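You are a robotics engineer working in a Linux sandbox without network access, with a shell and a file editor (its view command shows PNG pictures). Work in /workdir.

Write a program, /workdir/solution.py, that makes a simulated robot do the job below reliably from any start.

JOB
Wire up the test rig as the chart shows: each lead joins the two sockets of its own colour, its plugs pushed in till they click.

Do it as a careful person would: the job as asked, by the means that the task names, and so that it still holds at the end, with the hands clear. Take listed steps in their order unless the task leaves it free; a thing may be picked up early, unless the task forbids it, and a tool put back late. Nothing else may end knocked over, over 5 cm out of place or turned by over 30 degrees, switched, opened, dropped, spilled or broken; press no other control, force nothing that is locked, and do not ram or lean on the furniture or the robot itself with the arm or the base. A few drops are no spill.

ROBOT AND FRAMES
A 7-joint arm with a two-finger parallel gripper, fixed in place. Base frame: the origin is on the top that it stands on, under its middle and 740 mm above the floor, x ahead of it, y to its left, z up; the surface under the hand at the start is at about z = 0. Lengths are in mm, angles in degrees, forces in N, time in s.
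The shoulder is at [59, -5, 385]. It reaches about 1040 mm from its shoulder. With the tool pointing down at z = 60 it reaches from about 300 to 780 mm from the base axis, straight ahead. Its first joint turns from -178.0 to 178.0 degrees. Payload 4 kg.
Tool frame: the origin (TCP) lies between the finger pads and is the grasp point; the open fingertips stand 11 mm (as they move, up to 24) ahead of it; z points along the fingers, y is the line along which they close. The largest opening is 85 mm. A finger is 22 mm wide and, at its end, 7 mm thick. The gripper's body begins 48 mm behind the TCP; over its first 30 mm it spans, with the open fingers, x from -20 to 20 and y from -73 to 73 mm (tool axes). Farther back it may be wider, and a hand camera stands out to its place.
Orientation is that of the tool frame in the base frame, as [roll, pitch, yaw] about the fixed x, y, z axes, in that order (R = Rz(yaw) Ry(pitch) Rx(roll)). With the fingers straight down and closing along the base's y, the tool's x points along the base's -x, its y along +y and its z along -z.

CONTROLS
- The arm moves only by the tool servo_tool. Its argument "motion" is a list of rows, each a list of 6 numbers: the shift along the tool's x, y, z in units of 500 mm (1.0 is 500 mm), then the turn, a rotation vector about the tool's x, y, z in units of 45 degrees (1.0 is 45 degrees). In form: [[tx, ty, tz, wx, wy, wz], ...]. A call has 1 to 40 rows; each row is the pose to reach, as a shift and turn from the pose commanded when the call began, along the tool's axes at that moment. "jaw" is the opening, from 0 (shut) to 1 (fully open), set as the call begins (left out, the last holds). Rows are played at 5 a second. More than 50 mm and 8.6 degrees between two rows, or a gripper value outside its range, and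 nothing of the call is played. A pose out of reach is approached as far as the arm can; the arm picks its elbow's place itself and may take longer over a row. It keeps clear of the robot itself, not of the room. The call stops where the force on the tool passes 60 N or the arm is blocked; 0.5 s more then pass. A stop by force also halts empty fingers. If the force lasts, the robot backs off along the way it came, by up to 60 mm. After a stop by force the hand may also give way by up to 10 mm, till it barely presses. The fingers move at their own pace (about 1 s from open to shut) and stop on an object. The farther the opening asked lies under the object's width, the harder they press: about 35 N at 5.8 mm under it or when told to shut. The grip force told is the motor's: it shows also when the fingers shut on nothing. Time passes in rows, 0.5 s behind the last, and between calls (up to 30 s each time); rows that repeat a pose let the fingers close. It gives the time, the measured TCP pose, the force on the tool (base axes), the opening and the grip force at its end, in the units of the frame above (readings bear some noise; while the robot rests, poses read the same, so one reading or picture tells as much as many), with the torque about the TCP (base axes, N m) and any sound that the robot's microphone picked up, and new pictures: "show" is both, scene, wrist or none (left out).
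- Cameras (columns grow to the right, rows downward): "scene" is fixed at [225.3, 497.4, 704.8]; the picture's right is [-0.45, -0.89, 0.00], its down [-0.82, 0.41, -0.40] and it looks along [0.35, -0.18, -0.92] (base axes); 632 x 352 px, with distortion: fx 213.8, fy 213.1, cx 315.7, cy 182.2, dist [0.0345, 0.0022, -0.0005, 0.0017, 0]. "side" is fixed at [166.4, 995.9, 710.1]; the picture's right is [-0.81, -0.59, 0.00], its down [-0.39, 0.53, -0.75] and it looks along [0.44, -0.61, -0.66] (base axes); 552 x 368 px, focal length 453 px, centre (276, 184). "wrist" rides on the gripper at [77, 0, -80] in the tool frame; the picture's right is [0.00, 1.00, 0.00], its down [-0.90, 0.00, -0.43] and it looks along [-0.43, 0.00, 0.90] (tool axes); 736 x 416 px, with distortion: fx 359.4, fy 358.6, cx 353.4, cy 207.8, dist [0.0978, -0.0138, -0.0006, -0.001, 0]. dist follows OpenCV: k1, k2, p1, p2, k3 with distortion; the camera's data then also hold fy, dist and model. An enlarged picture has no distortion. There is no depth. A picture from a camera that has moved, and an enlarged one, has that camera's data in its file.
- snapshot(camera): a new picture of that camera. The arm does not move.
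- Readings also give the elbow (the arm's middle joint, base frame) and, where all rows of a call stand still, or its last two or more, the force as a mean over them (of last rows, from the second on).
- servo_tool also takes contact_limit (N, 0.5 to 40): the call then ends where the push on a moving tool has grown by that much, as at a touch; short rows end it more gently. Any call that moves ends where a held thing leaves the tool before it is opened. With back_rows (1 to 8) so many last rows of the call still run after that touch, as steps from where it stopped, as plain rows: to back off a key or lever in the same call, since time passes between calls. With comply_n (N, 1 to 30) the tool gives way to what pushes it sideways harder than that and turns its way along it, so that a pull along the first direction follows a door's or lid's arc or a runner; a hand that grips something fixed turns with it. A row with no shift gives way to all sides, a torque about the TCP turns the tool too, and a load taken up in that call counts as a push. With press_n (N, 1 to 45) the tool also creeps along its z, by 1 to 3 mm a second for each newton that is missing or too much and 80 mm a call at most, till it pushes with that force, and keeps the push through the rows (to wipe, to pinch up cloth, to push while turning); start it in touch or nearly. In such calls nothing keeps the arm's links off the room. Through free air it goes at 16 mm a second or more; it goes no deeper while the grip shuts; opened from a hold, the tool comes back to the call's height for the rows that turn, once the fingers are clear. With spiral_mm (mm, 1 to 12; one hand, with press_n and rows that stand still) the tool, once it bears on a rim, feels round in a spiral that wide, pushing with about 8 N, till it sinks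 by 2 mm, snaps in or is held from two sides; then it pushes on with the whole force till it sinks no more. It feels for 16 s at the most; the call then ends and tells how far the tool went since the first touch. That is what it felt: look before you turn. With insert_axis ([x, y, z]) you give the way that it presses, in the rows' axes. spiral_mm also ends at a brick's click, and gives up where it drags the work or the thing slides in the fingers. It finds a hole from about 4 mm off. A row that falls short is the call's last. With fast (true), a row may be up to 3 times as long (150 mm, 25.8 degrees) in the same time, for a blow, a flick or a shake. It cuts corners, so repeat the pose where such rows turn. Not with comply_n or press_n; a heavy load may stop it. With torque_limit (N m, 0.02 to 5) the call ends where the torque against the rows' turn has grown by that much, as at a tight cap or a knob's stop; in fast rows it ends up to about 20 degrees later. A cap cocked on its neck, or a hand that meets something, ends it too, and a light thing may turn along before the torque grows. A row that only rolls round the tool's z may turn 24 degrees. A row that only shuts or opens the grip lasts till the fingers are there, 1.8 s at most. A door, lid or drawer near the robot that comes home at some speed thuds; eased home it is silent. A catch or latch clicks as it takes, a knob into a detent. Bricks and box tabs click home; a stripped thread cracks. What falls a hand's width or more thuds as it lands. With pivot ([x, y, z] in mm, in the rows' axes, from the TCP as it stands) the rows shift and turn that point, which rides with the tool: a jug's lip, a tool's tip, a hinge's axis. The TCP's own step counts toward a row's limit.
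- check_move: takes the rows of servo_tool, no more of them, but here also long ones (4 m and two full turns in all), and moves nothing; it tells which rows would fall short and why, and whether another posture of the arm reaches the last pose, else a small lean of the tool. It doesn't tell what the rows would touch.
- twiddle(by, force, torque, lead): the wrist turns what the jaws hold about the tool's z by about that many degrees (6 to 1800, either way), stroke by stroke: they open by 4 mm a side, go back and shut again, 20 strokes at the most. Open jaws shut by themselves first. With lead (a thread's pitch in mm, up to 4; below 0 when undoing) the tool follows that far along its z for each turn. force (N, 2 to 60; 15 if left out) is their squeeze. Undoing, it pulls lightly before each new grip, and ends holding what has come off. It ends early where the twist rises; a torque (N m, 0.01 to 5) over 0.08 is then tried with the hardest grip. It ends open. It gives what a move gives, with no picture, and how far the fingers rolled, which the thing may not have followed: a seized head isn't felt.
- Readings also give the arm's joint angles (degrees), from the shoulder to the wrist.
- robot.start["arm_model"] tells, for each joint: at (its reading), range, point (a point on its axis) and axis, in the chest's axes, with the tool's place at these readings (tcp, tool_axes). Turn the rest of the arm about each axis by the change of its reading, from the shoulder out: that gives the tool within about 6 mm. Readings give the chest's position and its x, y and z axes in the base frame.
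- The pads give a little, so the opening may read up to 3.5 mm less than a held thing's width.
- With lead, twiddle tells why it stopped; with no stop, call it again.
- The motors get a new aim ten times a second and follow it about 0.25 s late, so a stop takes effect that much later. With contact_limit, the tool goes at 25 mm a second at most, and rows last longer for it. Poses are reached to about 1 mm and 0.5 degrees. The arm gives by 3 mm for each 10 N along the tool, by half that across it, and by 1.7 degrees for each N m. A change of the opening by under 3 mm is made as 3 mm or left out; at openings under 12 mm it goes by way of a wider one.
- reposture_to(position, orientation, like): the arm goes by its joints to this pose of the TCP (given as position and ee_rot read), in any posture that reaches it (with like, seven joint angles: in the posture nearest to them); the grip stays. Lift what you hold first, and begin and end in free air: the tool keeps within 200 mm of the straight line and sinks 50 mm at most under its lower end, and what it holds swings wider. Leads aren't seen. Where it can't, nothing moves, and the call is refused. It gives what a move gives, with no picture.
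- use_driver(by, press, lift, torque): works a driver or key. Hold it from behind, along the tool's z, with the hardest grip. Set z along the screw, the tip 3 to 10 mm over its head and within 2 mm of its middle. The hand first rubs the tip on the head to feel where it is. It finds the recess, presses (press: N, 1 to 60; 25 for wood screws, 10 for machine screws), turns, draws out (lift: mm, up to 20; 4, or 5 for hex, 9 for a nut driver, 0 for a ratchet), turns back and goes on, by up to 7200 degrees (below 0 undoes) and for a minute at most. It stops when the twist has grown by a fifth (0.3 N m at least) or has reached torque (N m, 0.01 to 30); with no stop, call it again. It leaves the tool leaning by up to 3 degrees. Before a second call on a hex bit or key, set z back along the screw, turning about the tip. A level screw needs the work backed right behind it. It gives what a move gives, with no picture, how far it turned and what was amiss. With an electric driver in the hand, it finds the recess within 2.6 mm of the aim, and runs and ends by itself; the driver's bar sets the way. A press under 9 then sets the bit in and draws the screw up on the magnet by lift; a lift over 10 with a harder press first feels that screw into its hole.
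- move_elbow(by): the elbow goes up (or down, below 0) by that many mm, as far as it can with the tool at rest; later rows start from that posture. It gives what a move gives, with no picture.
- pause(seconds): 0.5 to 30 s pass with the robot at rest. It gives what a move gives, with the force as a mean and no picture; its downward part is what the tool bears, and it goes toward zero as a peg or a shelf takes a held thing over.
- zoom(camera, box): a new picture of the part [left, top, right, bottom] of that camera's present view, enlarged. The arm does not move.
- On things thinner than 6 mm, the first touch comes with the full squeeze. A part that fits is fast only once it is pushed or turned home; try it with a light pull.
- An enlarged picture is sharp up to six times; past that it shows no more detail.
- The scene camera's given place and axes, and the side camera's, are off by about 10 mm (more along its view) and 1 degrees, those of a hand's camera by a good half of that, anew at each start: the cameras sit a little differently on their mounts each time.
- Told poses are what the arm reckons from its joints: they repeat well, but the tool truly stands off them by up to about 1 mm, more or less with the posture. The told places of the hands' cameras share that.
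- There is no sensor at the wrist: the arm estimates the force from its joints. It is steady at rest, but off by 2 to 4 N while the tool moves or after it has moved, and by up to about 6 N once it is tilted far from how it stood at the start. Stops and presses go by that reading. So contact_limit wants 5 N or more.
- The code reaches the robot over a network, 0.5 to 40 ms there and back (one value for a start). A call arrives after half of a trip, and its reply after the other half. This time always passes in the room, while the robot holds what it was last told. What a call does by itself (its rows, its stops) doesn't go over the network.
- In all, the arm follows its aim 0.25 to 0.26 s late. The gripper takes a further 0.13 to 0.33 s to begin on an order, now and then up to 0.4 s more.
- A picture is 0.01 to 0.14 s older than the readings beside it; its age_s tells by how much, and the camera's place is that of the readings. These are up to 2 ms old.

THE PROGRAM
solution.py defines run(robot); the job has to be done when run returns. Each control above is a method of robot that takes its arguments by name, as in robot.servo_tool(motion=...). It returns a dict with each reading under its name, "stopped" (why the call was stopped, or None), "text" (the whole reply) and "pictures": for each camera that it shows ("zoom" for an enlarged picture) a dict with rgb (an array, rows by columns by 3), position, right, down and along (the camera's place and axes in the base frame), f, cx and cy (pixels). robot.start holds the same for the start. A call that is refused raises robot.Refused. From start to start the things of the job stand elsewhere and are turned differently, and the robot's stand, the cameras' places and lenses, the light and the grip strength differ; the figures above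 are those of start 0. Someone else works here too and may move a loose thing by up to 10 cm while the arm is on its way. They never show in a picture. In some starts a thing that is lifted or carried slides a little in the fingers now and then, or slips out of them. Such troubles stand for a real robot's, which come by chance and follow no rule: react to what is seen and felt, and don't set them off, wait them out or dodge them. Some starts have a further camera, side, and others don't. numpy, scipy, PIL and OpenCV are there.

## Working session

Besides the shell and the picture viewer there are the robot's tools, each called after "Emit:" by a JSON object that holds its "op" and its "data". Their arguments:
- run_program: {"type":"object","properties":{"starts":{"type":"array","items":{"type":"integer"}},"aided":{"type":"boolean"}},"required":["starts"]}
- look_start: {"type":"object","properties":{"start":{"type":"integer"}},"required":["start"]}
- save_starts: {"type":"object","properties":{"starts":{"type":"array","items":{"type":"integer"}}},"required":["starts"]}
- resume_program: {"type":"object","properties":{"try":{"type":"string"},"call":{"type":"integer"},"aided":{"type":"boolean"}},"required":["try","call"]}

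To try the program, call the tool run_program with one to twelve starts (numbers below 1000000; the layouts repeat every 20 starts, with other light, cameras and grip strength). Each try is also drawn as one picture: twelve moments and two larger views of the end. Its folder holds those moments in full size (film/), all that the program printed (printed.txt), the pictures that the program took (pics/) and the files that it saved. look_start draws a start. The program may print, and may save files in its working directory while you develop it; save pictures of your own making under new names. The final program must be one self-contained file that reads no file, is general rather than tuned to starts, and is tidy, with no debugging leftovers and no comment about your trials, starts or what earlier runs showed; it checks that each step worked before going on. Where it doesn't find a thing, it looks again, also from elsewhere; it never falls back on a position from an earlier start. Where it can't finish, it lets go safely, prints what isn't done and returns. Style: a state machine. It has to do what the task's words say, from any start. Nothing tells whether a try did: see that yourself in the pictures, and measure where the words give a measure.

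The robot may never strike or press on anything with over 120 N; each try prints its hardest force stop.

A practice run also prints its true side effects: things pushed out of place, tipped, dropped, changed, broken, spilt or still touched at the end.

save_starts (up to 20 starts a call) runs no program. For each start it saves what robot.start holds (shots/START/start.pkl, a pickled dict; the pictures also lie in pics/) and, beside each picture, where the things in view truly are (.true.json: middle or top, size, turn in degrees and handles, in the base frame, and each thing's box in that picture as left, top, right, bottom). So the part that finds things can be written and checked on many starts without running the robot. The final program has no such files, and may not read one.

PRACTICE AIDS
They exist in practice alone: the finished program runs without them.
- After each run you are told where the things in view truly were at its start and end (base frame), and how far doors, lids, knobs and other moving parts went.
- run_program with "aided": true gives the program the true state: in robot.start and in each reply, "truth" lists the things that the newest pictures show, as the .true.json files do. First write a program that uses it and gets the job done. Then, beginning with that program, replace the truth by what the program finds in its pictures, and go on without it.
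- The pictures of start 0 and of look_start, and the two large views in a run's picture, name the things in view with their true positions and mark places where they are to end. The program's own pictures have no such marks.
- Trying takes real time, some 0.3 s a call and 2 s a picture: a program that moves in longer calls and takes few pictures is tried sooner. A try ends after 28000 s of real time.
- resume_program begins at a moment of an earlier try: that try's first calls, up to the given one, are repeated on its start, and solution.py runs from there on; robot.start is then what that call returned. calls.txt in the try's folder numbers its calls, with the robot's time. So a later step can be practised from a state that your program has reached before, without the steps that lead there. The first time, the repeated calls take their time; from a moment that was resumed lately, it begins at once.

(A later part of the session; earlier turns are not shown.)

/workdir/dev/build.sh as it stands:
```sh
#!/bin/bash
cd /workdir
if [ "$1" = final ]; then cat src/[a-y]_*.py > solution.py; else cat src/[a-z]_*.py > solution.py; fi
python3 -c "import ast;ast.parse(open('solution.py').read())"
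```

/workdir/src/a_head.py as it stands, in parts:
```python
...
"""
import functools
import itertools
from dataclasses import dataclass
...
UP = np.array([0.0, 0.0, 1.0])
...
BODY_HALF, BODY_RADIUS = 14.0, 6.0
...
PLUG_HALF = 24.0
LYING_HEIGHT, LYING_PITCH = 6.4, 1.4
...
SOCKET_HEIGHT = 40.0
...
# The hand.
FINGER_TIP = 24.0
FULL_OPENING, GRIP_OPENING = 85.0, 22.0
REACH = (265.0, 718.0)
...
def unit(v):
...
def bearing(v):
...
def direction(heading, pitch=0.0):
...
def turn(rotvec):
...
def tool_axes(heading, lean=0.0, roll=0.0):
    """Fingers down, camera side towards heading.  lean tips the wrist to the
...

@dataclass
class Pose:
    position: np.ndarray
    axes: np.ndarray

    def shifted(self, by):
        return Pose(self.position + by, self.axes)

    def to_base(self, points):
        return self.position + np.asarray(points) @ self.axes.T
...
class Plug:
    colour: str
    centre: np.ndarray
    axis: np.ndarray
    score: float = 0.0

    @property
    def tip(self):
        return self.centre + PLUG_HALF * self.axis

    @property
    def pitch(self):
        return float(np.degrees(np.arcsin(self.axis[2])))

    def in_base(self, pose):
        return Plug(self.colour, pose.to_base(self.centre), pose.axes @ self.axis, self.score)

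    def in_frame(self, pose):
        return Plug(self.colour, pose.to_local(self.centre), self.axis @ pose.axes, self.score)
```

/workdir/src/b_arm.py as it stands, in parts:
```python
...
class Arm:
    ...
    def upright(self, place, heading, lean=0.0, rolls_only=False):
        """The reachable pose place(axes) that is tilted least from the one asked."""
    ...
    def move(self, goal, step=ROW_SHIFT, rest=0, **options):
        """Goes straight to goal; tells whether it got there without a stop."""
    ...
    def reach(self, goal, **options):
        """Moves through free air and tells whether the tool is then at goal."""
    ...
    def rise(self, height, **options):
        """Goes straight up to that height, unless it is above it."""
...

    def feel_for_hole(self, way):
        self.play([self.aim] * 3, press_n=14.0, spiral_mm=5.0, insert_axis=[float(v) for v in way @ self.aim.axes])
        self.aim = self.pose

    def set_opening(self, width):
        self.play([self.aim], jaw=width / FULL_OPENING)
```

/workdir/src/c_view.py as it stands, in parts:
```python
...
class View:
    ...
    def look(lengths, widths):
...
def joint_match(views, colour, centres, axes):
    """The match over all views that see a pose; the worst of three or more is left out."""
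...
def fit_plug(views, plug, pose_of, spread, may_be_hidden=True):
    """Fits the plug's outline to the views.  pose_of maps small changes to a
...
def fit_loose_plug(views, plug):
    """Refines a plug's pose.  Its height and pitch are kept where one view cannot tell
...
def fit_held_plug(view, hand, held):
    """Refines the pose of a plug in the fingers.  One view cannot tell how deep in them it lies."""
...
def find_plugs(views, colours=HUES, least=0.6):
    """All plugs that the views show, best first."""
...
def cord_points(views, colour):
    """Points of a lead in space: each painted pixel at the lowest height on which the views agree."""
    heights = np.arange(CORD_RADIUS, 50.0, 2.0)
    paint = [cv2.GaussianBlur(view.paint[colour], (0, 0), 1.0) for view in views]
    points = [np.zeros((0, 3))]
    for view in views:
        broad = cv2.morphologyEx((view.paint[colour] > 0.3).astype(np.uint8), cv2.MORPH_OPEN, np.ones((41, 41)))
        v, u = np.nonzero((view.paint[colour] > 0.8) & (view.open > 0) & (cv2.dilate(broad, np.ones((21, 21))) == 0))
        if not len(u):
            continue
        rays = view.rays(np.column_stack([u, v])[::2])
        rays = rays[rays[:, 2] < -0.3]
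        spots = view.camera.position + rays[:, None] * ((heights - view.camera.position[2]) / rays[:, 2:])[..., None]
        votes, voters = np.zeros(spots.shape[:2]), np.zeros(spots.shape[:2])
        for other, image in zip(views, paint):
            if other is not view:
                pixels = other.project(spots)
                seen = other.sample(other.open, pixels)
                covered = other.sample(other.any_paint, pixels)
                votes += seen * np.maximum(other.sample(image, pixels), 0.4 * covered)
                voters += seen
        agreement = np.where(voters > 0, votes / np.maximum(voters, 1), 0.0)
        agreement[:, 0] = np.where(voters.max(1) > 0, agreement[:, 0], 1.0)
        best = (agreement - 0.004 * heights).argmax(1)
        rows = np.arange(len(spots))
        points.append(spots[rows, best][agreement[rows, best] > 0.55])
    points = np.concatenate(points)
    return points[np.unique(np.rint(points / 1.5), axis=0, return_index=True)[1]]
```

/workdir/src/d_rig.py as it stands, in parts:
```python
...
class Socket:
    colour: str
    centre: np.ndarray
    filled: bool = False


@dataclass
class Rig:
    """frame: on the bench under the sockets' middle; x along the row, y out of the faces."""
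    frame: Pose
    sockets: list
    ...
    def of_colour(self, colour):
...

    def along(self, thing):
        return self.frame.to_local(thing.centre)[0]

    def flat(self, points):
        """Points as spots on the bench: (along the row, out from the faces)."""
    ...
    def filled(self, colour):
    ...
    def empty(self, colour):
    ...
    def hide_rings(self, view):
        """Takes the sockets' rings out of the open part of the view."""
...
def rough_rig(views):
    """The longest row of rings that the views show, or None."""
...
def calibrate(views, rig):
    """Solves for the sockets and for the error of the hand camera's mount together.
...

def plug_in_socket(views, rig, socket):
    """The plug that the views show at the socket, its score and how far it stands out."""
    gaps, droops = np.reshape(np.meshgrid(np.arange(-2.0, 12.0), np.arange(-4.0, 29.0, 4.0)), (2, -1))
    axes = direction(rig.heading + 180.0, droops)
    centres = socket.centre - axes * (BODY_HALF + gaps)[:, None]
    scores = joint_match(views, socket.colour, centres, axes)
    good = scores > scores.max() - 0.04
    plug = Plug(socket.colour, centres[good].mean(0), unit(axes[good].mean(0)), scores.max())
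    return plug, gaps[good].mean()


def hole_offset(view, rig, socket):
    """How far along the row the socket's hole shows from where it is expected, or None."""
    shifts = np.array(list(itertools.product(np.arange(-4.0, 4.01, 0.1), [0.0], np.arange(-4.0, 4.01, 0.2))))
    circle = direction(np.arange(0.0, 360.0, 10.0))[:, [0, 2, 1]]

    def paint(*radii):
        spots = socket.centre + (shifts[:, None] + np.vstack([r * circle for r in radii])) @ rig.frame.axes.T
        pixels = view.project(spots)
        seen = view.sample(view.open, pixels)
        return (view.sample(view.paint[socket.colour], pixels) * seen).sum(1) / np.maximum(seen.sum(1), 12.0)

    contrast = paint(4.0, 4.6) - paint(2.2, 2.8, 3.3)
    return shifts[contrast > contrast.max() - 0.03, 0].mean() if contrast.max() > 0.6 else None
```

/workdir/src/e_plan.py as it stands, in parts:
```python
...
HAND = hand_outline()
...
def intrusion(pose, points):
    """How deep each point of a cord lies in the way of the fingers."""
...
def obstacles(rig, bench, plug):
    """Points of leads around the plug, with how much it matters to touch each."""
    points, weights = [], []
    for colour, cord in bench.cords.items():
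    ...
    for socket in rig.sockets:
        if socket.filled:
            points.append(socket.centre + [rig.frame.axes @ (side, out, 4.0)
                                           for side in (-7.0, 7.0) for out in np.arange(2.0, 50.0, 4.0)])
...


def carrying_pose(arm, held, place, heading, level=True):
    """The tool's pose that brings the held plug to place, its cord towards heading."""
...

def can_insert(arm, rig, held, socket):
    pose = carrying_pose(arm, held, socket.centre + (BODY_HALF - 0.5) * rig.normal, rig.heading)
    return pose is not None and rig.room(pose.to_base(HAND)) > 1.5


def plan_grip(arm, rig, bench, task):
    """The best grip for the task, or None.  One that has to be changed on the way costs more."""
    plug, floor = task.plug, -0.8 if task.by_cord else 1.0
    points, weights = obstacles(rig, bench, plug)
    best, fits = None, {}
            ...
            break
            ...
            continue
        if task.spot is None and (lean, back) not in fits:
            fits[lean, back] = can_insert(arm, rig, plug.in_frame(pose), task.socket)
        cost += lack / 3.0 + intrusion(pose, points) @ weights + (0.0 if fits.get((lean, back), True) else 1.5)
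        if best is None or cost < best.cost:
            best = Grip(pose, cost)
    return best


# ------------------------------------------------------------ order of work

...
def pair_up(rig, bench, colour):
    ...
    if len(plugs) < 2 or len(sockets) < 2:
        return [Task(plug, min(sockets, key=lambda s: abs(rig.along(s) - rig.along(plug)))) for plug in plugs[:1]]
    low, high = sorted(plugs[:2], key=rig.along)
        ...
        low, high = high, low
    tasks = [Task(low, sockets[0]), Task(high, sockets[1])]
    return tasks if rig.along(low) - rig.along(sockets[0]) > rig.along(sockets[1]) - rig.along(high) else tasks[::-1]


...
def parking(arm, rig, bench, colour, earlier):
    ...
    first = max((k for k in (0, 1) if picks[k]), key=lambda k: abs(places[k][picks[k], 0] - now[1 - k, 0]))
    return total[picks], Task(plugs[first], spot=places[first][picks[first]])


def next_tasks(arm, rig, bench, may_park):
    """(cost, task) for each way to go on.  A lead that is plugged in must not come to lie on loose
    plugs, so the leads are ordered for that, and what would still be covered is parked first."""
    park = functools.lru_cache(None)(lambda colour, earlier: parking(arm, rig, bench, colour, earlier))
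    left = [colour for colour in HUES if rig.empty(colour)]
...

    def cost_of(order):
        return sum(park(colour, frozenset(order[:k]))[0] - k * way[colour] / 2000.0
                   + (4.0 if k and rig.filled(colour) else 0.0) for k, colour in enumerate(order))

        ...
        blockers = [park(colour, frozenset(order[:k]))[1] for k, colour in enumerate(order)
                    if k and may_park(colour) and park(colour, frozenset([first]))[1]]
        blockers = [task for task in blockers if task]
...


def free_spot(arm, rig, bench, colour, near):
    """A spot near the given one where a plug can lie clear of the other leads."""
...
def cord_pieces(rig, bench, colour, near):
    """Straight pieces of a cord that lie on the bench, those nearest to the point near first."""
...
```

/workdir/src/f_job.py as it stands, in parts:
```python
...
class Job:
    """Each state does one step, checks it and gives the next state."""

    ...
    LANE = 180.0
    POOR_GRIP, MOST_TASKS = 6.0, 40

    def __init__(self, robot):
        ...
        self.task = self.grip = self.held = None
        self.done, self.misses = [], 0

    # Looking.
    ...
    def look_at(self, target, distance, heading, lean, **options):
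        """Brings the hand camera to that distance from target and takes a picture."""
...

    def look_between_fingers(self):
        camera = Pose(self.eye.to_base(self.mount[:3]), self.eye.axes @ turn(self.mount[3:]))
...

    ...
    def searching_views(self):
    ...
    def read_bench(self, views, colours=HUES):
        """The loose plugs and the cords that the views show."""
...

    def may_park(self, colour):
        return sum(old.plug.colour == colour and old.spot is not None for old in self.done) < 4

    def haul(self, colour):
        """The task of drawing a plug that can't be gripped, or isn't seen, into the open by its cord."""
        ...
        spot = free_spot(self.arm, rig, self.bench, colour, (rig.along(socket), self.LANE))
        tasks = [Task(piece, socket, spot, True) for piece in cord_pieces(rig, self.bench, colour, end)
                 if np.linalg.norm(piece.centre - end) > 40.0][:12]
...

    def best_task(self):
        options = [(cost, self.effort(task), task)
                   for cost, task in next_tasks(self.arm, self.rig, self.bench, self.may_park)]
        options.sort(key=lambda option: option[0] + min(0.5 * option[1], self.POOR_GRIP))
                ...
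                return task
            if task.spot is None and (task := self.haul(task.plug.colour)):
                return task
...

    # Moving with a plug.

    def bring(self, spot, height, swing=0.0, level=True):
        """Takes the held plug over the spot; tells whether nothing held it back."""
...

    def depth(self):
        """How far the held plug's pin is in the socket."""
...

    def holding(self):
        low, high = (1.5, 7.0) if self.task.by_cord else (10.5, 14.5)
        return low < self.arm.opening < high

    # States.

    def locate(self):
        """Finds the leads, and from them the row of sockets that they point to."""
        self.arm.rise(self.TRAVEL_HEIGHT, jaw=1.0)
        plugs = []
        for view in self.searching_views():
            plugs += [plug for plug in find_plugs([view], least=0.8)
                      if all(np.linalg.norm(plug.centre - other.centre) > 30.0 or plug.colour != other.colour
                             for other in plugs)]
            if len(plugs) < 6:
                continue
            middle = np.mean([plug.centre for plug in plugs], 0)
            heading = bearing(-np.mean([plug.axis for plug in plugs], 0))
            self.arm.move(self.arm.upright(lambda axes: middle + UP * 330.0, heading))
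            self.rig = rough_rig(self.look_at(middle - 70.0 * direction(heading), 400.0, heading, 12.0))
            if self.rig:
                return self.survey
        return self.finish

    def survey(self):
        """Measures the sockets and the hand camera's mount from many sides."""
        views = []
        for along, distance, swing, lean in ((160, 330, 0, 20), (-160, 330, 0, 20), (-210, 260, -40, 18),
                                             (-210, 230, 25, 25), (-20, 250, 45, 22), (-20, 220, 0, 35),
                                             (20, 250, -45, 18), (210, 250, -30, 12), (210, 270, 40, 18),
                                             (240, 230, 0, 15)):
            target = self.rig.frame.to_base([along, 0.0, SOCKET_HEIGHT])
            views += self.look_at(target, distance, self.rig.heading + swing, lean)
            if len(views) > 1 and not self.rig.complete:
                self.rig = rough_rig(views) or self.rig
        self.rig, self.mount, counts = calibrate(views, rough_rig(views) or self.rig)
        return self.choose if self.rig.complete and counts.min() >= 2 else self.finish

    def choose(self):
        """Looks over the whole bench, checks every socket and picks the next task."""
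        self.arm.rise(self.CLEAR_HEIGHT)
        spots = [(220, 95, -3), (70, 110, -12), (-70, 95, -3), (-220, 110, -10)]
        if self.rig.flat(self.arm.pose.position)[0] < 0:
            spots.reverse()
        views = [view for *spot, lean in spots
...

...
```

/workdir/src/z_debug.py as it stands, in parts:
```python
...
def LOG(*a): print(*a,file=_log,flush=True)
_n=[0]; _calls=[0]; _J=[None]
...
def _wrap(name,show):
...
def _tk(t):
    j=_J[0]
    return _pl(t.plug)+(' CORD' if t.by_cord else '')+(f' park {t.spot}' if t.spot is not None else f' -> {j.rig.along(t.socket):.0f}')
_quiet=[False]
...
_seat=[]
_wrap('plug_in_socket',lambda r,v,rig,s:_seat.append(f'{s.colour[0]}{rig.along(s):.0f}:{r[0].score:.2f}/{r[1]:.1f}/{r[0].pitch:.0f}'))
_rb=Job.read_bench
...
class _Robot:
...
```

Emit:
{"op": "resume_program", "data": {"try": "008_start1", "call": 305, "aided": true}}

```text
start 1: the program ran to its end; ended at 523 s after 47 calls; force stops 0; side effects: rig blue lead b is still touched; picture: runs/011_start1/film.png
truly, at the start (base frame, mm): blue lead middle [144.0, 453.0, 3.0]; blue plug middle [199.0, 364.0, 6.0], turned -167.0 degrees; blue plug middle [132.0, 349.0, 6.0], turned -167.0 degrees; red lead middle [447.0, 516.0, 4.0]; red plug middle [479.0, 411.0, 6.0], turned 178.0 degrees; red plug middle [401.0, 423.0, 9.0], turned 174.0 degrees; yellow lead middle [586.0, 439.0, 3.0]; yellow plug middle [586.0, 334.0, 6.0], turned 161.0 degrees; yellow plug middle [520.0, 356.0, 6.0], turned 161.0 degrees; green lead middle [354.0, 467.0, 3.0]; green plug middle [344.0, 362.0, 6.0], turned 155.0 degrees; green plug middle [281.0, 392.0, 6.0], turned 155.0 degrees; wiring chart middle [472.0, 41.0, 133.0], turned -160.0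 degrees
truly, at the end (base frame, mm): blue lead middle [510.0, 399.0, 25.0]; blue plug middle [630.0, 313.0, 40.0], turned -179.0 degrees; blue plug middle [392.0, 315.0, 36.0], turned 179.0 degrees; red lead middle [483.0, 410.0, 19.0]; red plug middle [530.0, 313.0, 40.0], turned -180.0 degrees; red plug middle [436.0, 313.0, 40.0], turned -180.0 degrees; yellow lead middle [256.0, 411.0, 21.0]; yellow plug middle [304.0, 313.0, 41.0], turned -179.0 degrees; yellow plug middle [210.0, 314.0, 41.0], turned -180.0 degrees; green lead middle [229.0, 395.0, 19.0]; green plug middle [348.0, 313.0, 41.0], turned -179.0 degrees; green plug middle [110.0, 313.0, 41.0], turned 180.0 degrees; wiring chart middle [472.0, 41.0, 133.0], turned -160.0 degrees
0.11 0.05 322.3/62.8/p1.4/[4 2] 321.6/62.9/p1.7/[8 0] 320.5/62.8/p1.5/[10  0] 320.0/62.7/p1.7/[12  0] 319.0/62.6/p1.8/[15  0] 314.8/62.4/p2.4/[14 -3]snap 314.7/62.5/p2.1/[18 -3] 314.5/62.7/p2.3/[22 -4] 314.3/62.8/p2.0/[25 -5]
pop [391.0, 338.0, 61.8] 12.5
0.11 0.0 322.2/63.3/p1.6/[4 2] 321.3/63.2/p2.0/[ 7 -1] 319.9/63.2/p1.7/[ 9 -1] 319.1/63.1/p1.9/[13 -3] 318.6/63.2/p1.6/[15 -3] 314.3/62.9/p2.4/[13 -3]snap 314.1/63.0/p2.1/[17 -4] 314.2/63.1/p2.3/[22 -6] 313.7/63.5/p2.1/[25 -6]
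pop [391.4, 338.2, 61.6] 12.5
0.2 0.08 322.0/63.6/p1.8/[4 3] 320.8/63.6/p2.2/[6 2] 319.5/63.4/p2.6/[8 1] 319.1/63.0/p3.0/[11  0] 318.3/63.2/p3.0/[16  0] 314.5/63.0/p3.6/[14  0]snap 314.6/62.9/p3.8/[18 -1] 314.6/62.9/p4.1/[22 -3] 312.4/65.2/p4.8/[23  3] 312.5/65.1/p5.1/[25  3]
None [392.2, 337.5, 63.6] 0.0
0 0 323.6/66.1/p1.4/[6 6] 321.3/66.7/p1.4/[6 8] 319.5/67.1/p1.2/[8 8] 316.7/67.8/p1.2/[7 9] 313.9/68.6/p1.1/[ 9 10] 311.0/68.9/p1.2/[ 7 11] 310.9/69.0/p0.9/[10 10] 310.7/69.0/p0.4/[14  9] 310.5/69.1/p0.0/[19  7] 310.5/69.2/p-0.2/[24  6] 310.4/69.3/p-0.3/[27  5]
None [392.3, 337.5, 63.4] 0.0
```

```bash
cd /workdir && python3 - <<'EOF'
import re
def sub(path, old, new, count=1):
    s=open(path).read()
    assert s.count(old)>=1, (path, old)
    assert count!=1 or s.count(old)==1, (path, old, s.count(old))
    open(path,'w').write(s.replace(old,new))

sub('src/a_head.py','import functools\n','import collections\nimport functools\n')
sub('src/a_head.py','FINGER_TIP = 24.0\n','FINGER_TIP, PAD_HALF = 24.0, 11.0\n')

# views
sub('src/c_view.py','paint = [cv2.GaussianBlur(view.paint[colour], (0, 0), 1.0) for view in views]',
    'paint = [np.minimum(1.3 * cv2.GaussianBlur(view.paint[colour], (0, 0), 1.0), 1.0) for view in views]')

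# rig
s=open('src/d_rig.py').read()
a=s.index('def plug_in_socket'); b=s.index('def hole_offset')
s=s[:a]+'''def plug_at_socket(views, rig, socket):
    """The plug that the views show in the socket, roughly; None if it is empty."""
    gaps, droops = np.reshape(np.meshgrid(np.arange(-2.0, 12.0), np.arange(-12.0, 29.0, 4.0)), (2, -1))
    axes = direction(rig.heading + 180.0, droops)
    centres = socket.centre - axes * (BODY_HALF + gaps)[:, None]
    scores = joint_match(views, socket.colour, centres, axes)
    good = scores > scores.max() - 0.04
    plug = Plug(socket.colour, centres[good].mean(0), unit(axes[good].mean(0)), scores.max())
    return plug if plug.score > 0.4 else None


def measure_seating(views, rig):
    """The plug in each filled socket, fitted to the part that stands clear of the ring."""
    rough = {socket: plug_at_socket(views, rig, socket) for socket in rig.sockets}
    for view in views:
        rig.hide_rings(view)

    def fit(socket, plug):
        def pose_of(change):
            axis = direction(rig.heading + 180.0 + change[1], change[2])
            return socket.centre - axis * (BODY_HALF + socket.gap(plug) + change[0]), axis
        return fit_plug(views, plug, pose_of, np.array([5.0, 3.0, 3.0]))

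    return {socket: fit(socket, plug) for socket, plug in rough.items() if plug}


'''+s[b:]
s=s.replace('''    filled: bool = False

''','''    filled: bool = False

    def gap(self, plug):
        """How far the plug's body stands off the socket."""
        return np.linalg.norm(plug.centre - self.centre) - BODY_HALF

''',1)
open('src/d_rig.py','w').write(s)

# plan
sub('src/e_plan.py','''@dataclass
class Task:
    """Take the plug to its socket or, with spot, lay it down there.  With by_cord,
    plug stands for the piece of its cord that is to be gripped."""
    plug: Plug
    socket: Socket = None
    spot: np.ndarray = None
    by_cord: bool = False
''','''PLUG_IN, PRESS_HOME, PARK, HAUL = "plug in", "press home", "park", "haul"


@dataclass
class Task:
    """What to do with a plug: at a socket, or at a spot on the bench.  To haul a plug
    is to draw it by its cord; plug then stands for the piece of cord to be gripped."""
    kind: str
    plug: Plug
    socket: Socket = None
    spot: np.ndarray = None
''')
sub('src/e_plan.py','''def can_insert(arm, rig, held, socket):
''','''def firm(held):
    """Whether the pads hold the plug's body along a line, so that it can't swivel under a push."""
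    span = np.clip(held.centre[0] + np.array([-BODY_HALF, BODY_HALF]), -PAD_HALF, PAD_HALF)
    bites = FINGER_TIP - held.centre[2] - (span - held.centre[0]) * held.axis[2] / held.axis[0]
    return bites.min() > 1.5 and np.ptp(span) > 15.0


def can_insert(arm, rig, held, socket):
''')
sub('src/e_plan.py','''    plug, floor = task.plug, -0.8 if task.by_cord else 1.0
''','''    plug, floor = task.plug, -0.8 if task.kind == HAUL else 1.0
''')
sub('src/e_plan.py','''        if task.spot is None and (lean, back) not in fits:
            fits[lean, back] = can_insert(arm, rig, plug.in_frame(pose), task.socket)
        cost += lack / 3.0 + intrusion(pose, points) @ weights + (0.0 if fits.get((lean, back), True) else 1.5)
''','''        cost += lack / 3.0 + intrusion(pose, points) @ weights
        if task.socket:
            held = plug.in_frame(pose)
            if firm(held) and (lean, back) not in fits:
                fits[lean, back] = can_insert(arm, rig, held, task.socket)
            cost += 0.0 if firm(held) and fits[lean, back] else 2.5
''')
sub('src/e_plan.py','''        if socket.filled:
            points.append''','''        if socket.filled and socket.gap(plug) > 12.0:
            points.append''')
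sub('src/e_plan.py','''        return [Task(plug, min(sockets, key=lambda s: abs(rig.along(s) - rig.along(plug)))) for plug in plugs[:1]]''',
'''        return [Task(PLUG_IN, plug, min(sockets, key=lambda s: abs(rig.along(s) - rig.along(plug))))
                for plug in plugs[:1]]''')
sub('src/e_plan.py','tasks = [Task(low, sockets[0]), Task(high, sockets[1])]','tasks = [Task(PLUG_IN, low, sockets[0]), Task(PLUG_IN, high, sockets[1])]')
sub('src/e_plan.py','Task(plugs[first], spot=','Task(PARK, plugs[first], spot=')
sub('src/e_plan.py','''def next_tasks(arm, rig, bench, may_park):
    """(cost, task) for each way to go on.  A lead that is plugged in must not come to lie on loose
    plugs, so the leads are ordered for that, and what would still be covered is parked first."""
''','''def next_tasks(arm, rig, bench, history):
    """(cost, task) for each way to go on.  A lead that is plugged in must not come to lie on loose
    plugs, so the leads are ordered for that, and what would still be covered is parked first.
    A lead that has been begun lies on top of the others and is best finished first."""
    parked = collections.Counter(task.plug.colour for task in history if task.kind == PARK)
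    begun = [task.plug.colour for task in history if task.kind == PLUG_IN][-1:]
''')
sub('src/e_plan.py','(4.0 if k and rig.filled(colour) else 0.0) for k, colour in enumerate(order))',
    '(4.0 if k and (rig.filled(colour) or colour in begun) else 0.0)\n                   for k, colour in enumerate(order))')
sub('src/e_plan.py','if k and may_park(colour) and','if k and parked[colour] < 4 and')

# job
f='src/f_job.py'
sub(f,'''    POOR_GRIP, MOST_TASKS = 6.0, 40
''','''    HOME_GAP, HOME_DEPTH = 1.3, 8.0
    POOR_GRIP, MOST_TASKS, MOST_TRIES = 6.0, 40, 3
''')
sub(f,'''        self.done, self.misses = [], 0
''','''        self.history = []
        self.failures = collections.Counter()

    def again(self, state):
        """Counts a failure of the state, and gives the state for another try while any are left."""
        self.failures[state.__name__] += 1
        return state if self.failures[state.__name__] < self.MOST_TRIES else self.finish
''')
s=open(f).read()
s=s.replace('self.done','self.history')
a=s.index('    def may_park'); b=s.index('    def haul')
s=s[:a]+s[b:]
open(f,'w').write(s)
sub(f,'tasks = [Task(piece, socket, spot, True) for piece','tasks = [Task(HAUL, piece, spot=spot) for piece')
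sub(f,'self.bench, self.may_park)]','self.bench, self.history)]')
sub(f,'if task.spot is None and (task := self.haul','if task.kind == PLUG_IN and (task := self.haul')
sub(f,'(1.5, 7.0) if self.task.by_cord else','(1.5, 7.0) if self.task.kind == HAUL else')
s=open(f).read()
a=s.index('    # States.')
s=s[:a]+'''    # States.

    def locate(self):
        """Finds the leads, and from them the row of sockets that they point to."""
        tries = self.failures["locate"]
        self.arm.rise(self.TRAVEL_HEIGHT + 50.0 * tries, jaw=1.0)
        plugs = []
        for view in self.searching_views():
            plugs += [plug for plug in find_plugs([view], least=0.8 - 0.05 * tries)
                      if all(np.linalg.norm(plug.centre - other.centre) > 30.0 or plug.colour != other.colour
                             for other in plugs)]
            if len(plugs) < 6 - 2 * tries:
                continue
            middle = np.mean([plug.centre for plug in plugs], 0)
            heading = bearing(-np.mean([plug.axis for plug in plugs], 0))
            above = self.arm.upright(lambda axes: middle + UP * 330.0, heading)
            if above and self.arm.move(above):
                self.rig = rough_rig(self.look_at(middle - 70.0 * direction(heading), 400.0, heading, 12.0))
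            if self.rig:
                return self.survey
        return self.again(self.locate)

    def survey(self):
        """Measures the sockets and the hand camera's mount from many sides."""
        views, aside = [], (0.0, 45.0, -45.0)[self.failures["survey"]]
        for along, distance, swing, lean in ((160, 330, 0, 20), (-160, 330, 0, 20), (-210, 260, -40, 18),
                                             (-210, 230, 25, 25), (-20, 250, 45, 22), (-20, 220, 0, 35),
                                             (20, 250, -45, 18), (210, 250, -30, 12), (210, 270, 40, 18),
                                             (240, 230, 0, 15)):
            target = self.rig.frame.to_base([along + aside, 0.0, SOCKET_HEIGHT])
            views += self.look_at(target, distance, self.rig.heading + swing, lean)
            if len(views) > 1 and not self.rig.complete:
                self.rig = rough_rig(views) or self.rig
        rig, mount, counts = calibrate(views, rough_rig(views) or self.rig)
        if not rig.complete or counts.min() < 2:
            return self.again(self.survey)
        self.rig, self.mount = rig, mount
        return self.look_over

    def look_over(self):
        """Looks over the whole bench and at every socket; from other sides, if the last look gave no task."""
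        rig = self.rig
        self.arm.rise(self.CLEAR_HEIGHT)
        swing = (0.0, 35.0, -35.0)[self.failures["look_over"]]
        views = [view for *spot, lean in self.nearest_first([(220, 95, -3), (70, 110, -12), (-70, 95, -3), (-220, 110, -10)])
                 for view in self.look_at(rig.above(spot, 0.0), 330.0 + abs(swing), rig.heading + swing, lean, jaw=1.0)]
        doubt = False
        for socket in rig.sockets:
            plug = plug_at_socket(views, rig, socket)
            doubt |= socket.filled if plug is None else socket.gap(plug) > 3.5
            socket.filled = plug is not None
        self.bench = self.read_bench(views)
        return self.verify if doubt or rig.wired else self.choose

    def verify(self):
        """Measures from close by whether the plugs in the sockets are home."""
        rig = self.rig
        views = [view for *spot, lean in self.nearest_first([(240, 15, 0), (120, 25, -8), (0, 15, 5), (-120, 25, -8), (-240, 15, 5)])
                 for view in self.look_at(rig.above(spot, SOCKET_HEIGHT), 200.0, rig.heading, lean, jaw=1.0)]
        plugs = measure_seating(views, rig)
        for socket in rig.sockets:
            socket.filled = socket in plugs
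        self.proud = [socket for socket, plug in plugs.items() if socket.gap(plug) > self.HOME_GAP]
        for socket in self.proud:
            if sum(old.kind == PRESS_HOME and old.socket is socket for old in self.history) < self.MOST_TRIES:
                return self.begin(Task(PRESS_HOME, plugs[socket], socket))
        return self.finish if rig.wired else self.choose

    def choose(self):
        """Picks the next task."""
        if len(self.history) >= self.MOST_TASKS:
            return self.finish
        task = self.best_task()
        return self.begin(task) if task else self.again(self.look_over)

    def approach(self):
        """Measures the plug from close by and brings the open fingers over it."""
        arm, rig, task = self.arm, self.rig, self.task
        views = [view for spot in ((-45.0, -15.0, 0.0), (45.0, -15.0, 0.0), (0.0, 40.0, 0.0))
                 for view in self.look_at(task.plug.centre + rig.frame.axes @ spot, 190.0, rig.heading, 0.0, jaw=1.0)]
        seated = measure_seating(views, rig) if task.kind == PRESS_HOME else {}
        near = self.read_bench(views, [task.plug.colour])
        if task.kind == HAUL:
            near.plugs = cord_pieces(rig, near, task.plug.colour, task.plug.centre + task.plug.axis)
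            for piece in near.plugs:
                piece.axis *= np.sign(piece.axis @ task.plug.axis)
        found = [plug for plug in list(seated.values()) or near.plugs
                 if np.linalg.norm(plug.centre - task.plug.centre) < 25.0]
        if not found:
            return self.look_over
        task.plug = min(found, key=lambda plug: np.linalg.norm(plug.centre - task.plug.centre))
        self.grip = plan_grip(arm, rig, near, task)
        if not self.grip or not arm.reach(self.grip.pose.shifted(-self.HOVER * self.grip.pose.axes[:, 2]),
                                          jaw=GRIP_OPENING / FULL_OPENING):
            return self.look_over
        if task.kind in (PLUG_IN, PARK):
            plug = fit_loose_plug([self.look()], task.plug)
            if plug.score < 0.55 or np.linalg.norm(plug.centre - task.plug.centre) > 4.0:
                return self.look_over
            task.plug = plug
            self.grip = plan_grip(arm, rig, near, task)
        return self.grasp if self.grip else self.look_over

    def grasp(self):
        """Goes down, shuts the fingers and lifts what they hold."""
        arm, rig, task, pose = self.arm, self.rig, self.task, self.grip.pose
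        arm.move(pose.shifted(-45.0 * pose.axes[:, 2]))
        if not arm.move(pose, step=5.0, rest=1, contact_limit=12.0):
            return self.release
        arm.set_opening(0.0)
        if not self.holding():
            return self.release
        held = task.plug.in_frame(arm.pose)
        self.held = Plug(held.colour, held.centre * (1.0, 0.0, 1.0), direction(180.0, held.pitch))
        if task.kind == PRESS_HOME:
            self.bring((rig.along(task.socket), rig.flat(task.plug.centre)[1]), task.socket.centre[2])
            return self.push
        lift = UP * max(self.CARRY_HEIGHT - task.plug.centre[2], 10.0)
        if task.kind == HAUL:
            back = rig.flat(task.plug.centre - 70.0 * task.plug.axis)
            lift = rig.above((back[0], np.clip(back[1], 70.0, 210.0)), self.CARRY_HEIGHT) - task.plug.centre
        return self.carry if arm.move(pose.shifted(lift), step=5.0, contact_limit=12.0) else self.lay_down

    def carry(self):
        """Takes the plug to its place.  On a long way its cord trails along a lane beyond the other leads."""
        rig, task = self.rig, self.task
        goal = task.spot
        if task.socket:
            middle = np.mean([rig.along(socket) for socket in rig.of_colour(task.socket.colour)])
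            goal = (rig.along(task.socket) + 30.0 * np.sign(middle - rig.along(task.socket)), 80.0)
        start = rig.flat(self.arm.pose.position)[0]
        if abs(goal[0] - start) > 170.0 and not rig.filled(task.plug.colour):
            way = np.sign(goal[0] - start)
            for along in (start + 80.0 * way, goal[0] - 40.0 * way):
                if not self.bring((along, self.LANE), self.CARRY_HEIGHT, 60.0 * way, level=False):
                    return self.lay_down
        arrived = self.bring(goal, self.CARRY_HEIGHT, level=task.socket is not None)
        return self.inspect if arrived and task.socket else self.lay_down

    def inspect(self):
        """Measures how the plug now sits in the fingers."""
        if not self.holding():
            return self.lay_down
        held = fit_held_plug(self.look_between_fingers(), self.arm.pose, self.held)
        if held.score < 0.55 or abs(held.pitch) > 30.0:
            return self.lay_down
        self.held = held
        return self.align if firm(held) and can_insert(self.arm, self.rig, held, self.task.socket) else self.lay_down

    def align(self):
        """Sets the pin before the hole, and then gently into it."""
        arm, rig, socket = self.arm, self.rig, self.task.socket
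        place = socket.centre + (PLUG_HALF + self.STAND_OFF) * rig.normal
        if not self.bring(rig.flat(place), self.CARRY_HEIGHT - 5.0):
            return self.lay_down
        pose = carrying_pose(arm, self.held, place, rig.heading)
        if pose is None or not arm.move(pose, step=5.0, rest=2):
            return self.lay_down
        offset = hole_offset(self.look_between_fingers(), rig, socket) or 0.0
        error = place + offset * rig.frame.axes[:, 0] - arm.pose.to_base(self.held.centre)
        if not arm.move(pose.shifted(error - (self.STAND_OFF - 5.0) * rig.normal), step=4.0, rest=1):
            return self.lay_down
        self.press(26.0, 8.0)
        if arm.clicked or self.depth() > 2.5:
            return self.push
        sight = self.held.tip - self.eye.position
        self.held.centre = self.held.centre + sight * self.depth() / (arm.pose.axes @ sight @ rig.normal)
        return self.back_off

    def push(self):
        """Pushes the plug home, till it clicks."""
        for force in (24.0, 33.0):
            self.press(force + 14.0, force)
            if self.arm.clicked or not self.holding() or self.depth() > self.HOME_DEPTH:
                return self.release
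        return self.back_off

    def back_off(self):
        """Draws the plug back after a miss, for another try or a new grip."""
        self.failures["align"] += 1
        if not self.arm.move(self.arm.pose.shifted(25.0 * self.rig.normal), step=4.0, contact_limit=14.0):
            return self.release
        self.arm.move(self.arm.aim.shifted(UP * (self.CARRY_HEIGHT - SOCKET_HEIGHT)), step=10.0, contact_limit=12.0)
        return self.carry if self.failures["align"] < 2 else self.lay_down

    def lay_down(self):
        """Lays what the fingers hold on the bench: at the task's spot, or else at a free one near by."""
        arm, rig = self.arm, self.rig
        if arm.opening > 1.5:
            here = rig.flat(arm.pose.to_base(self.held.centre))
            if arm.reading["stopped"] or self.task.socket:
                back = rig.flat(self.task.plug.centre) - here if arm.reading["stopped"] else np.zeros(2)
                near = here + back * 40.0 / max(np.linalg.norm(back), 40.0)
                self.bring(free_spot(arm, rig, self.bench, self.held.colour, near), self.CARRY_HEIGHT, level=False)
            lowest = min(arm.aim.to_base(HAND[:4])[:, 2].min() - 1.5, arm.aim.to_base(self.held.centre)[2] - LYING_HEIGHT)
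            arm.move(arm.aim.shifted(-UP * lowest), step=5.0, contact_limit=7.0)
        return self.release

    def release(self):
        """Takes the load off, opens the fingers and leaves along them."""
        arm, self.held = self.arm, None
        if np.linalg.norm(arm.aim.position - arm.pose.position) > 2.0:
            arm.move(arm.pose)
        arm.set_opening(GRIP_OPENING)
        arm.move(arm.aim.shifted(-40.0 * arm.aim.axes[:, 2]), step=20.0)
        return self.look_over

    def recover(self):
        """After a fault: lets go safely, and goes on with a new look."""
        self.arm.aim = self.arm.pose
        if self.held:
            return self.lay_down
        return self.look_over if self.bench else self.locate

    def finish(self):
        """Takes the hand clear and tells what is left undone."""
        if self.held:
            self.lay_down()()
        self.arm.rise(280.0)
        self.arm.set_opening(FULL_OPENING)
        return None

    def report(self):
        if self.bench is None:
            print("Not done: the rig's sockets were not found, and no lead is plugged in.")
            return
        for socket in self.rig.sockets:
            if not socket.filled or socket in self.proud:
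                print(f"Not done: a plug of the {socket.colour} lead is not {'home' if socket.filled else 'in'}.")


def run(robot):
    job = Job(robot)
    state = job.locate
    while state:
        try:
            state = state()
        except Exception as fault:
            print(f"Fault in {state.__name__}: {fault!r}")
            state = None if state == job.finish else job.again(job.recover)
    job.report()
'''
s=s.replace('''        self.history = []
''','''        self.history, self.proud = [], []
''')
s=s.replace('''    def look_between_fingers(self):''','''    def nearest_first(self, spots):
        """The spots along the row, beginning at the end that the hand is nearer to."""
        return sorted(spots, reverse=bool(self.rig.flat(self.arm.pose.position)[0] > 0))

    def look_between_fingers(self):''')
s=s.replace('''    # Moving with a plug.
''','''    def begin(self, task):
        self.task = task
        self.history.append(Task(**vars(task)))
        self.failures["align"] = self.failures["look_over"] = 0
        return self.approach

    # Moving with a plug.
''')
s=s.replace('''    def depth(self):''','''    def press(self, way, force):
        """Pushes the held plug towards the rig, up to that force.  The arm gives under the
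        load, so the aim turns and sinks against that and the plug stays level."""
        arm, rig = self.arm, self.rig
        lead = max(way - 8.0, 0.0)
        level = tool_axes(rig.heading, self.held.pitch + 0.11 * lead)
        level = turn(rig.normal * np.degrees(np.arcsin(arm.aim.axes[2, 1]))) @ level
        arm.move(Pose(arm.aim.position - way * rig.normal - 0.05 * lead * UP, level), step=2.0, contact_limit=force)

    def depth(self):''')
open(f,'w').write(s)
sub('src/d_rig.py','''    def along(self, thing):''','''    @property
    def wired(self):
        return all(socket.filled for socket in self.sockets)

    def along(self, thing):''')
s=open('src/b_arm.py').read()
a=s.index('    def feel_for_hole'); b=s.index('    def set_opening')
open('src/b_arm.py','w').write(s[:a]+s[b:])
EOF
cat > dev/t15.py <<'EOF'
exec(open('dev/lv.py').read())
A=tool_axes(90,5,12); print(np.degrees(np.arcsin(A[2,1])), Rotation.from_matrix(A).as_euler('xyz',degrees=True), Rotation.from_matrix(tool_axes(90,7,0)).as_euler('xyz',degrees=True))
print(Rotation.from_matrix(turn(np.array([-2.,0,0]))@tool_axes(90,5,0)).as_euler('xyz',degrees=True))
EOF
python3 dev/t15.py
```

```text
-12.0 [-167.95549805    4.89046889   91.04209049] [180.   7.  90.]
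[180.   7.  90.]
```

```bash
cd /workdir && cat > dev/ed.py <<'EOF'
def sub(path, old, new, count=1):
    s=open(path).read()
    assert s.count(old)>=1, (path, old)
    assert count!=1 or s.count(old)==1, (path, old, s.count(old))
    open(path,'w').write(s.replace(old,new))
EOF
python3 - <<'EOF'
exec(open('dev/ed.py').read())
f='src/f_job.py'
sub(f,'''        level = tool_axes(rig.heading, self.held.pitch + 0.11 * lead)
        level = turn(rig.normal * np.degrees(np.arcsin(arm.aim.axes[2, 1]))) @ level
        arm.move(Pose(arm.aim.position - way * rig.normal - 0.05 * lead * UP, level), step=2.0, contact_limit=force)
''','''        axes = tool_axes(rig.heading, self.held.pitch + 0.11 * lead, -np.degrees(np.arcsin(arm.aim.axes[2, 1])))
        arm.move(Pose(arm.aim.position - way * rig.normal - 0.05 * lead * UP, axes), step=2.0, contact_limit=force)
''')
sub(f,'''            self.lay_down()()
''','''            self.lay_down()
            self.release()
''')
sub(f,'''self.depth() > self.HOME_DEPTH:
''','''self.depth() > self.HOME_DEPTH:
                self.task.socket.filled = True
''')
f='src/z_debug.py'
sub(f,"(' CORD' if t.by_cord else '')","' '+t.kind")
sub(f,'''_wrap('plug_in_socket',lambda r,v,rig,s:_seat.append(f'{s.colour[0]}{rig.along(s):.0f}:{r[0].score:.2f}/{r[1]:.1f}/{r[0].pitch:.0f}'))''',
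'''_wrap('plug_at_socket',lambda r,v,rig,s:r and _seat.append(f'{s.colour[0]}{rig.along(s):.0f}:{r.score:.2f}/{s.gap(r):.1f}'))
_wrap('measure_seating',lambda r,v,rig:f'{[x.n for x in v]} '+' '.join(f'{s.colour[0]}{rig.along(s):.0f}:{s.gap(p):.1f}/{p.pitch:.0f}' for s,p in r.items()))''')
s=open(f).read()
a=s.index('def run(robot)')
s=s[:a]+'''def run(robot):
    import traceback
    j=_J[0]=Job(_Robot(robot)); state=j.locate; trace=[]
    while state:
        name=state.__name__; c=_calls[0]
        if name in('look_over','lay_down','back_off','finish','survey','verify'): LOG(f'[{name}] call {c} t={j.arm.reading["time"]} v{_n[0]} cpu {time.process_time():.0f}')
        try: state=state()
        except Exception:
            LOG(traceback.format_exc()); trace.append('FAULT'); state=None if state==j.finish else j.again(j.recover)
        trace.append({'look_over':'ov','locate':'lo'}.get(name,name[:2]))
        if state==j.approach: trace.append('\\n'+j.task.plug.colour[0].upper()+{HAUL:'c',PARK:'p',PRESS_HOME:'h',PLUG_IN:''}[j.task.kind])
        if _seat: LOG('     seats',' '.join(_seat)); _seat.clear()
        if name in('align','push') and j.task.socket: LOG(f'     after {name}: tip-socket {(j.arm.pose.to_base(j.held.tip)-j.task.socket.centre)@j.rig.frame.axes} rot {j.arm.reading["ee_rot"]}')
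    t=' '.join(trace).replace(' ap gr ca in al pu re','+').replace(' ap gr ca la re','_').replace(' ov ch \\n',' \\n').replace(' \\n',', ')
    print(t); LOG('TRACE',t); j.report()
'''
open(f,'w').write(s)
EOF
dev/build.sh; python3 -m pyflakes solution.py 2>&1 | head
```

```text
python3.13: No module named pyflakes
```

Emit:
{"op": "run_program", "data": {"starts": [2,3,4,5], "aided": true}}

```text
start 2: the program ran to its end; ended at 538 s after 418 calls; force stops 0; side effects: none; picture: runs/012_start2/film.png
truly, at the start (base frame, mm): blue lead middle [281.0, 507.0, 4.0]; blue plug middle [292.0, 402.0, 7.0], turned 167.0 degrees; blue plug middle [223.0, 419.0, 6.0], turned 165.0 degrees; red lead middle [520.0, 471.0, 3.0]; red plug middle [560.0, 374.0, 6.0], turned -177.0 degrees; red plug middle [491.0, 370.0, 6.0], turned -177.0 degrees; yellow lead middle [685.0, 510.0, 3.0]; yellow plug middle [705.0, 407.0, 6.0], turned 171.0 degrees; yellow plug middle [636.0, 417.0, 6.0], turned 172.0 degrees; green lead middle [362.0, 449.0, 3.0]; green plug middle [399.0, 350.0, 6.0], turned -179.0 degrees; green plug middle [329.0, 348.0, 6.0], turned -179.0 degrees; wiring chart middle [386.0, 54.0, 133.0], turned -167.0 degrees
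truly, at the end (base frame, mm): blue lead middle [611.0, 397.0, 25.0]; blue plug middle [730.0, 313.0, 40.0], turned -179.0 degrees; blue plug middle [492.0, 313.0, 40.0], turned -180.0 degrees; red lead middle [582.0, 409.0, 20.0]; red plug middle [630.0, 313.0, 40.0], turned -180.0 degrees; red plug middle [536.0, 313.0, 40.0], turned -180.0 degrees; yellow lead middle [357.0, 410.0, 19.0]; yellow plug middle [404.0, 313.0, 40.0], turned -180.0 degrees; yellow plug middle [310.0, 313.0, 40.0], turned -180.0 degrees; green lead middle [329.0, 395.0, 19.0]; green plug middle [448.0, 313.0, 40.0], turned -180.0 degrees; green plug middle [210.0, 313.0, 40.0], turned 180.0 degrees
lo su, Bp_, Bp_, G+ ov ve ch, G+ ov ve ch, Y+ ov ve ch, Y+ ov ve ch, R+ ov ve ch, R+ ov ve ch, B+ ov ve ch, B+ ov ve fi

start 3: the program ran to its end; ended at 81 s after 69 calls; force stops 0; side effects: none; picture: runs/012_start3/film.png
truly, at the start (base frame, mm): blue lead middle [253.0, 473.0, 3.0]; blue plug middle [279.0, 371.0, 6.0], turned 175.0 degrees; blue plug middle [210.0, 377.0, 6.0], turned 175.0 degrees; red lead middle [535.0, 460.0, 3.0]; red plug middle [542.0, 363.0, 6.0], turned 179.0 degrees; red plug middle [472.0, 364.0, 6.0], turned 179.0 degrees; yellow lead middle [726.0, 539.0, 1.0]; yellow plug middle [736.0, 435.0, 6.0], turned 166.0 degrees; yellow plug middle [669.0, 451.0, 6.0], turned 166.0 degrees; green lead middle [446.0, 529.0, 2.0]; green plug middle [474.0, 428.0, 6.0], turned 176.0 degrees; green plug middle [405.0, 433.0, 6.0], turned 176.0 degrees; wiring chart middle [409.0, 32.0, 133.0], turned 170.0 degrees
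truly, at the end (base frame, mm): blue lead middle [253.0, 473.0, 3.0]; blue plug middle [279.0, 371.0, 6.0], turned 175.0 degrees; blue plug middle [210.0, 377.0, 6.0], turned 175.0 degrees; red lead middle [535.0, 460.0, 3.0]; red plug middle [542.0, 363.0, 6.0], turned 179.0 degrees; red plug middle [472.0, 364.0, 6.0], turned 179.0 degrees; yellow lead middle [726.0, 539.0, 1.0]; yellow plug middle [736.0, 435.0, 6.0], turned 166.0 degrees; yellow plug middle [669.0, 451.0, 6.0], turned 166.0 degrees; green lead middle [446.0, 529.0, 2.0]; green plug middle [474.0, 428.0, 6.0], turned 176.0 degrees; green plug middle [405.0, 433.0, 6.0], turned 176.0 degrees; wiring chart middle [409.0, 32.0, 133.0], turned 170.0 degrees
lo su su su fi
Not done: the rig's sockets were not found, and no lead is plugged in.

start 4: the program ran to its end; ended at 571 s after 446 calls; force stops 0; side effects: none; picture: runs/012_start4/film.png
truly, at the start (base frame, mm): blue lead middle [187.0, 476.0, 3.0]; blue plug middle [161.0, 374.0, 6.0], turned 147.0 degrees; blue plug middle [103.0, 412.0, 6.0], turned 147.0 degrees; red lead middle [486.0, 492.0, 3.0]; red plug middle [485.0, 384.0, 6.0], turned 157.0 degrees; red plug middle [422.0, 411.0, 6.0], turned 157.0 degrees; yellow lead middle [609.0, 520.0, 2.0]; yellow plug middle [597.0, 416.0, 6.0], turned 154.0 degrees; yellow plug middle [534.0, 446.0, 6.0], turned 154.0 degrees; green lead middle [315.0, 462.0, 3.0]; green plug middle [353.0, 364.0, 6.0], turned -178.0 degrees; green plug middle [283.0, 362.0, 6.0], turned -178.0 degrees
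truly, at the end (base frame, mm): blue lead middle [511.0, 398.0, 27.0]; blue plug middle [630.0, 313.0, 40.0], turned -180.0 degrees; blue plug middle [392.0, 313.0, 40.0], turned -180.0 degrees; red lead middle [477.0, 411.0, 19.0]; red plug middle [530.0, 313.0, 40.0], turned -180.0 degrees; red plug middle [436.0, 313.0, 40.0], turned -180.0 degrees; yellow lead middle [258.0, 410.0, 20.0]; yellow plug middle [304.0, 313.0, 40.0], turned -180.0 degrees; yellow plug middle [210.0, 313.0, 40.0], turned 180.0 degrees; green lead middle [229.0, 395.0, 19.0]; green plug middle [348.0, 313.0, 40.0], turned -180.0 degrees; green plug middle [110.0, 313.0, 40.0], turned 180.0 degrees; wiring chart middle [369.0, 96.0, 133.0], turned -180.0 degrees
lo su, Bp_, G+ ov ve ch, G+ ov ve ch, Y+ ov ve ch, Y ap gr ca in al ba ca in al ba la re ov ve ch, Y+ ov ve ch, R+ ov ve ch, R+ ov ve ch, B+ ov ve ch, B+ ov ve fi

start 5: the program ran to its end; ended at 582 s after 448 calls; force stops 0; side effects: none; picture: runs/012_start5/film.png
truly, at the start (base frame, mm): blue lead middle [117.0, 502.0, 3.0]; blue plug middle [162.0, 408.0, 6.0], turned -174.0 degrees; blue plug middle [93.0, 400.0, 6.0], turned -174.0 degrees; red lead middle [433.0, 509.0, 3.0]; red plug middle [454.0, 406.0, 6.0], turned 172.0 degrees; red plug middle [386.0, 415.0, 6.0], turned 172.0 degrees; yellow lead middle [585.0, 492.0, 3.0]; yellow plug middle [626.0, 395.0, 6.0], turned -176.0 degrees; yellow plug middle [557.0, 391.0, 6.0], turned -176.0 degrees; green lead middle [248.0, 447.0, 3.0]; green plug middle [282.0, 347.0, 6.0], turned 179.0 degrees; green plug middle [212.0, 348.0, 6.0], turned 179.0 degrees; scrap tray middle [-310.0, 439.0, 15.0], turned 180.0 degrees
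truly, at the end (base frame, mm): blue lead middle [511.0, 398.0, 26.0]; blue plug middle [630.0, 313.0, 40.0], turned -180.0 degrees; blue plug middle [392.0, 313.0, 40.0], turned -180.0 degrees; red lead middle [483.0, 410.0, 19.0]; red plug middle [530.0, 313.0, 40.0], turned -180.0 degrees; red plug middle [436.0, 313.0, 40.0], turned -180.0 degrees; yellow lead middle [257.0, 410.0, 20.0]; yellow plug middle [304.0, 313.0, 40.0], turned 180.0 degrees; yellow plug middle [210.0, 313.0, 40.0], turned 180.0 degrees; green lead middle [229.0, 395.0, 19.0]; green plug middle [348.0, 313.0, 40.0], turned -180.0 degrees; green plug middle [110.0, 313.0, 40.0], turned 180.0 degrees; wiring chart middle [403.0, 61.0, 133.0], turned -177.0 degrees
lo su, Bp_, G+ ov ve ch, G+ ov ve ch, Y+ ov ve ch, Y ap gr ca in al ba ca in al ba la re ov ve ch, Y+ ov ve ch, R+ ov ve ch, R+ ov ve ch, B+ ov ve ch, B+ ov ve fi
```

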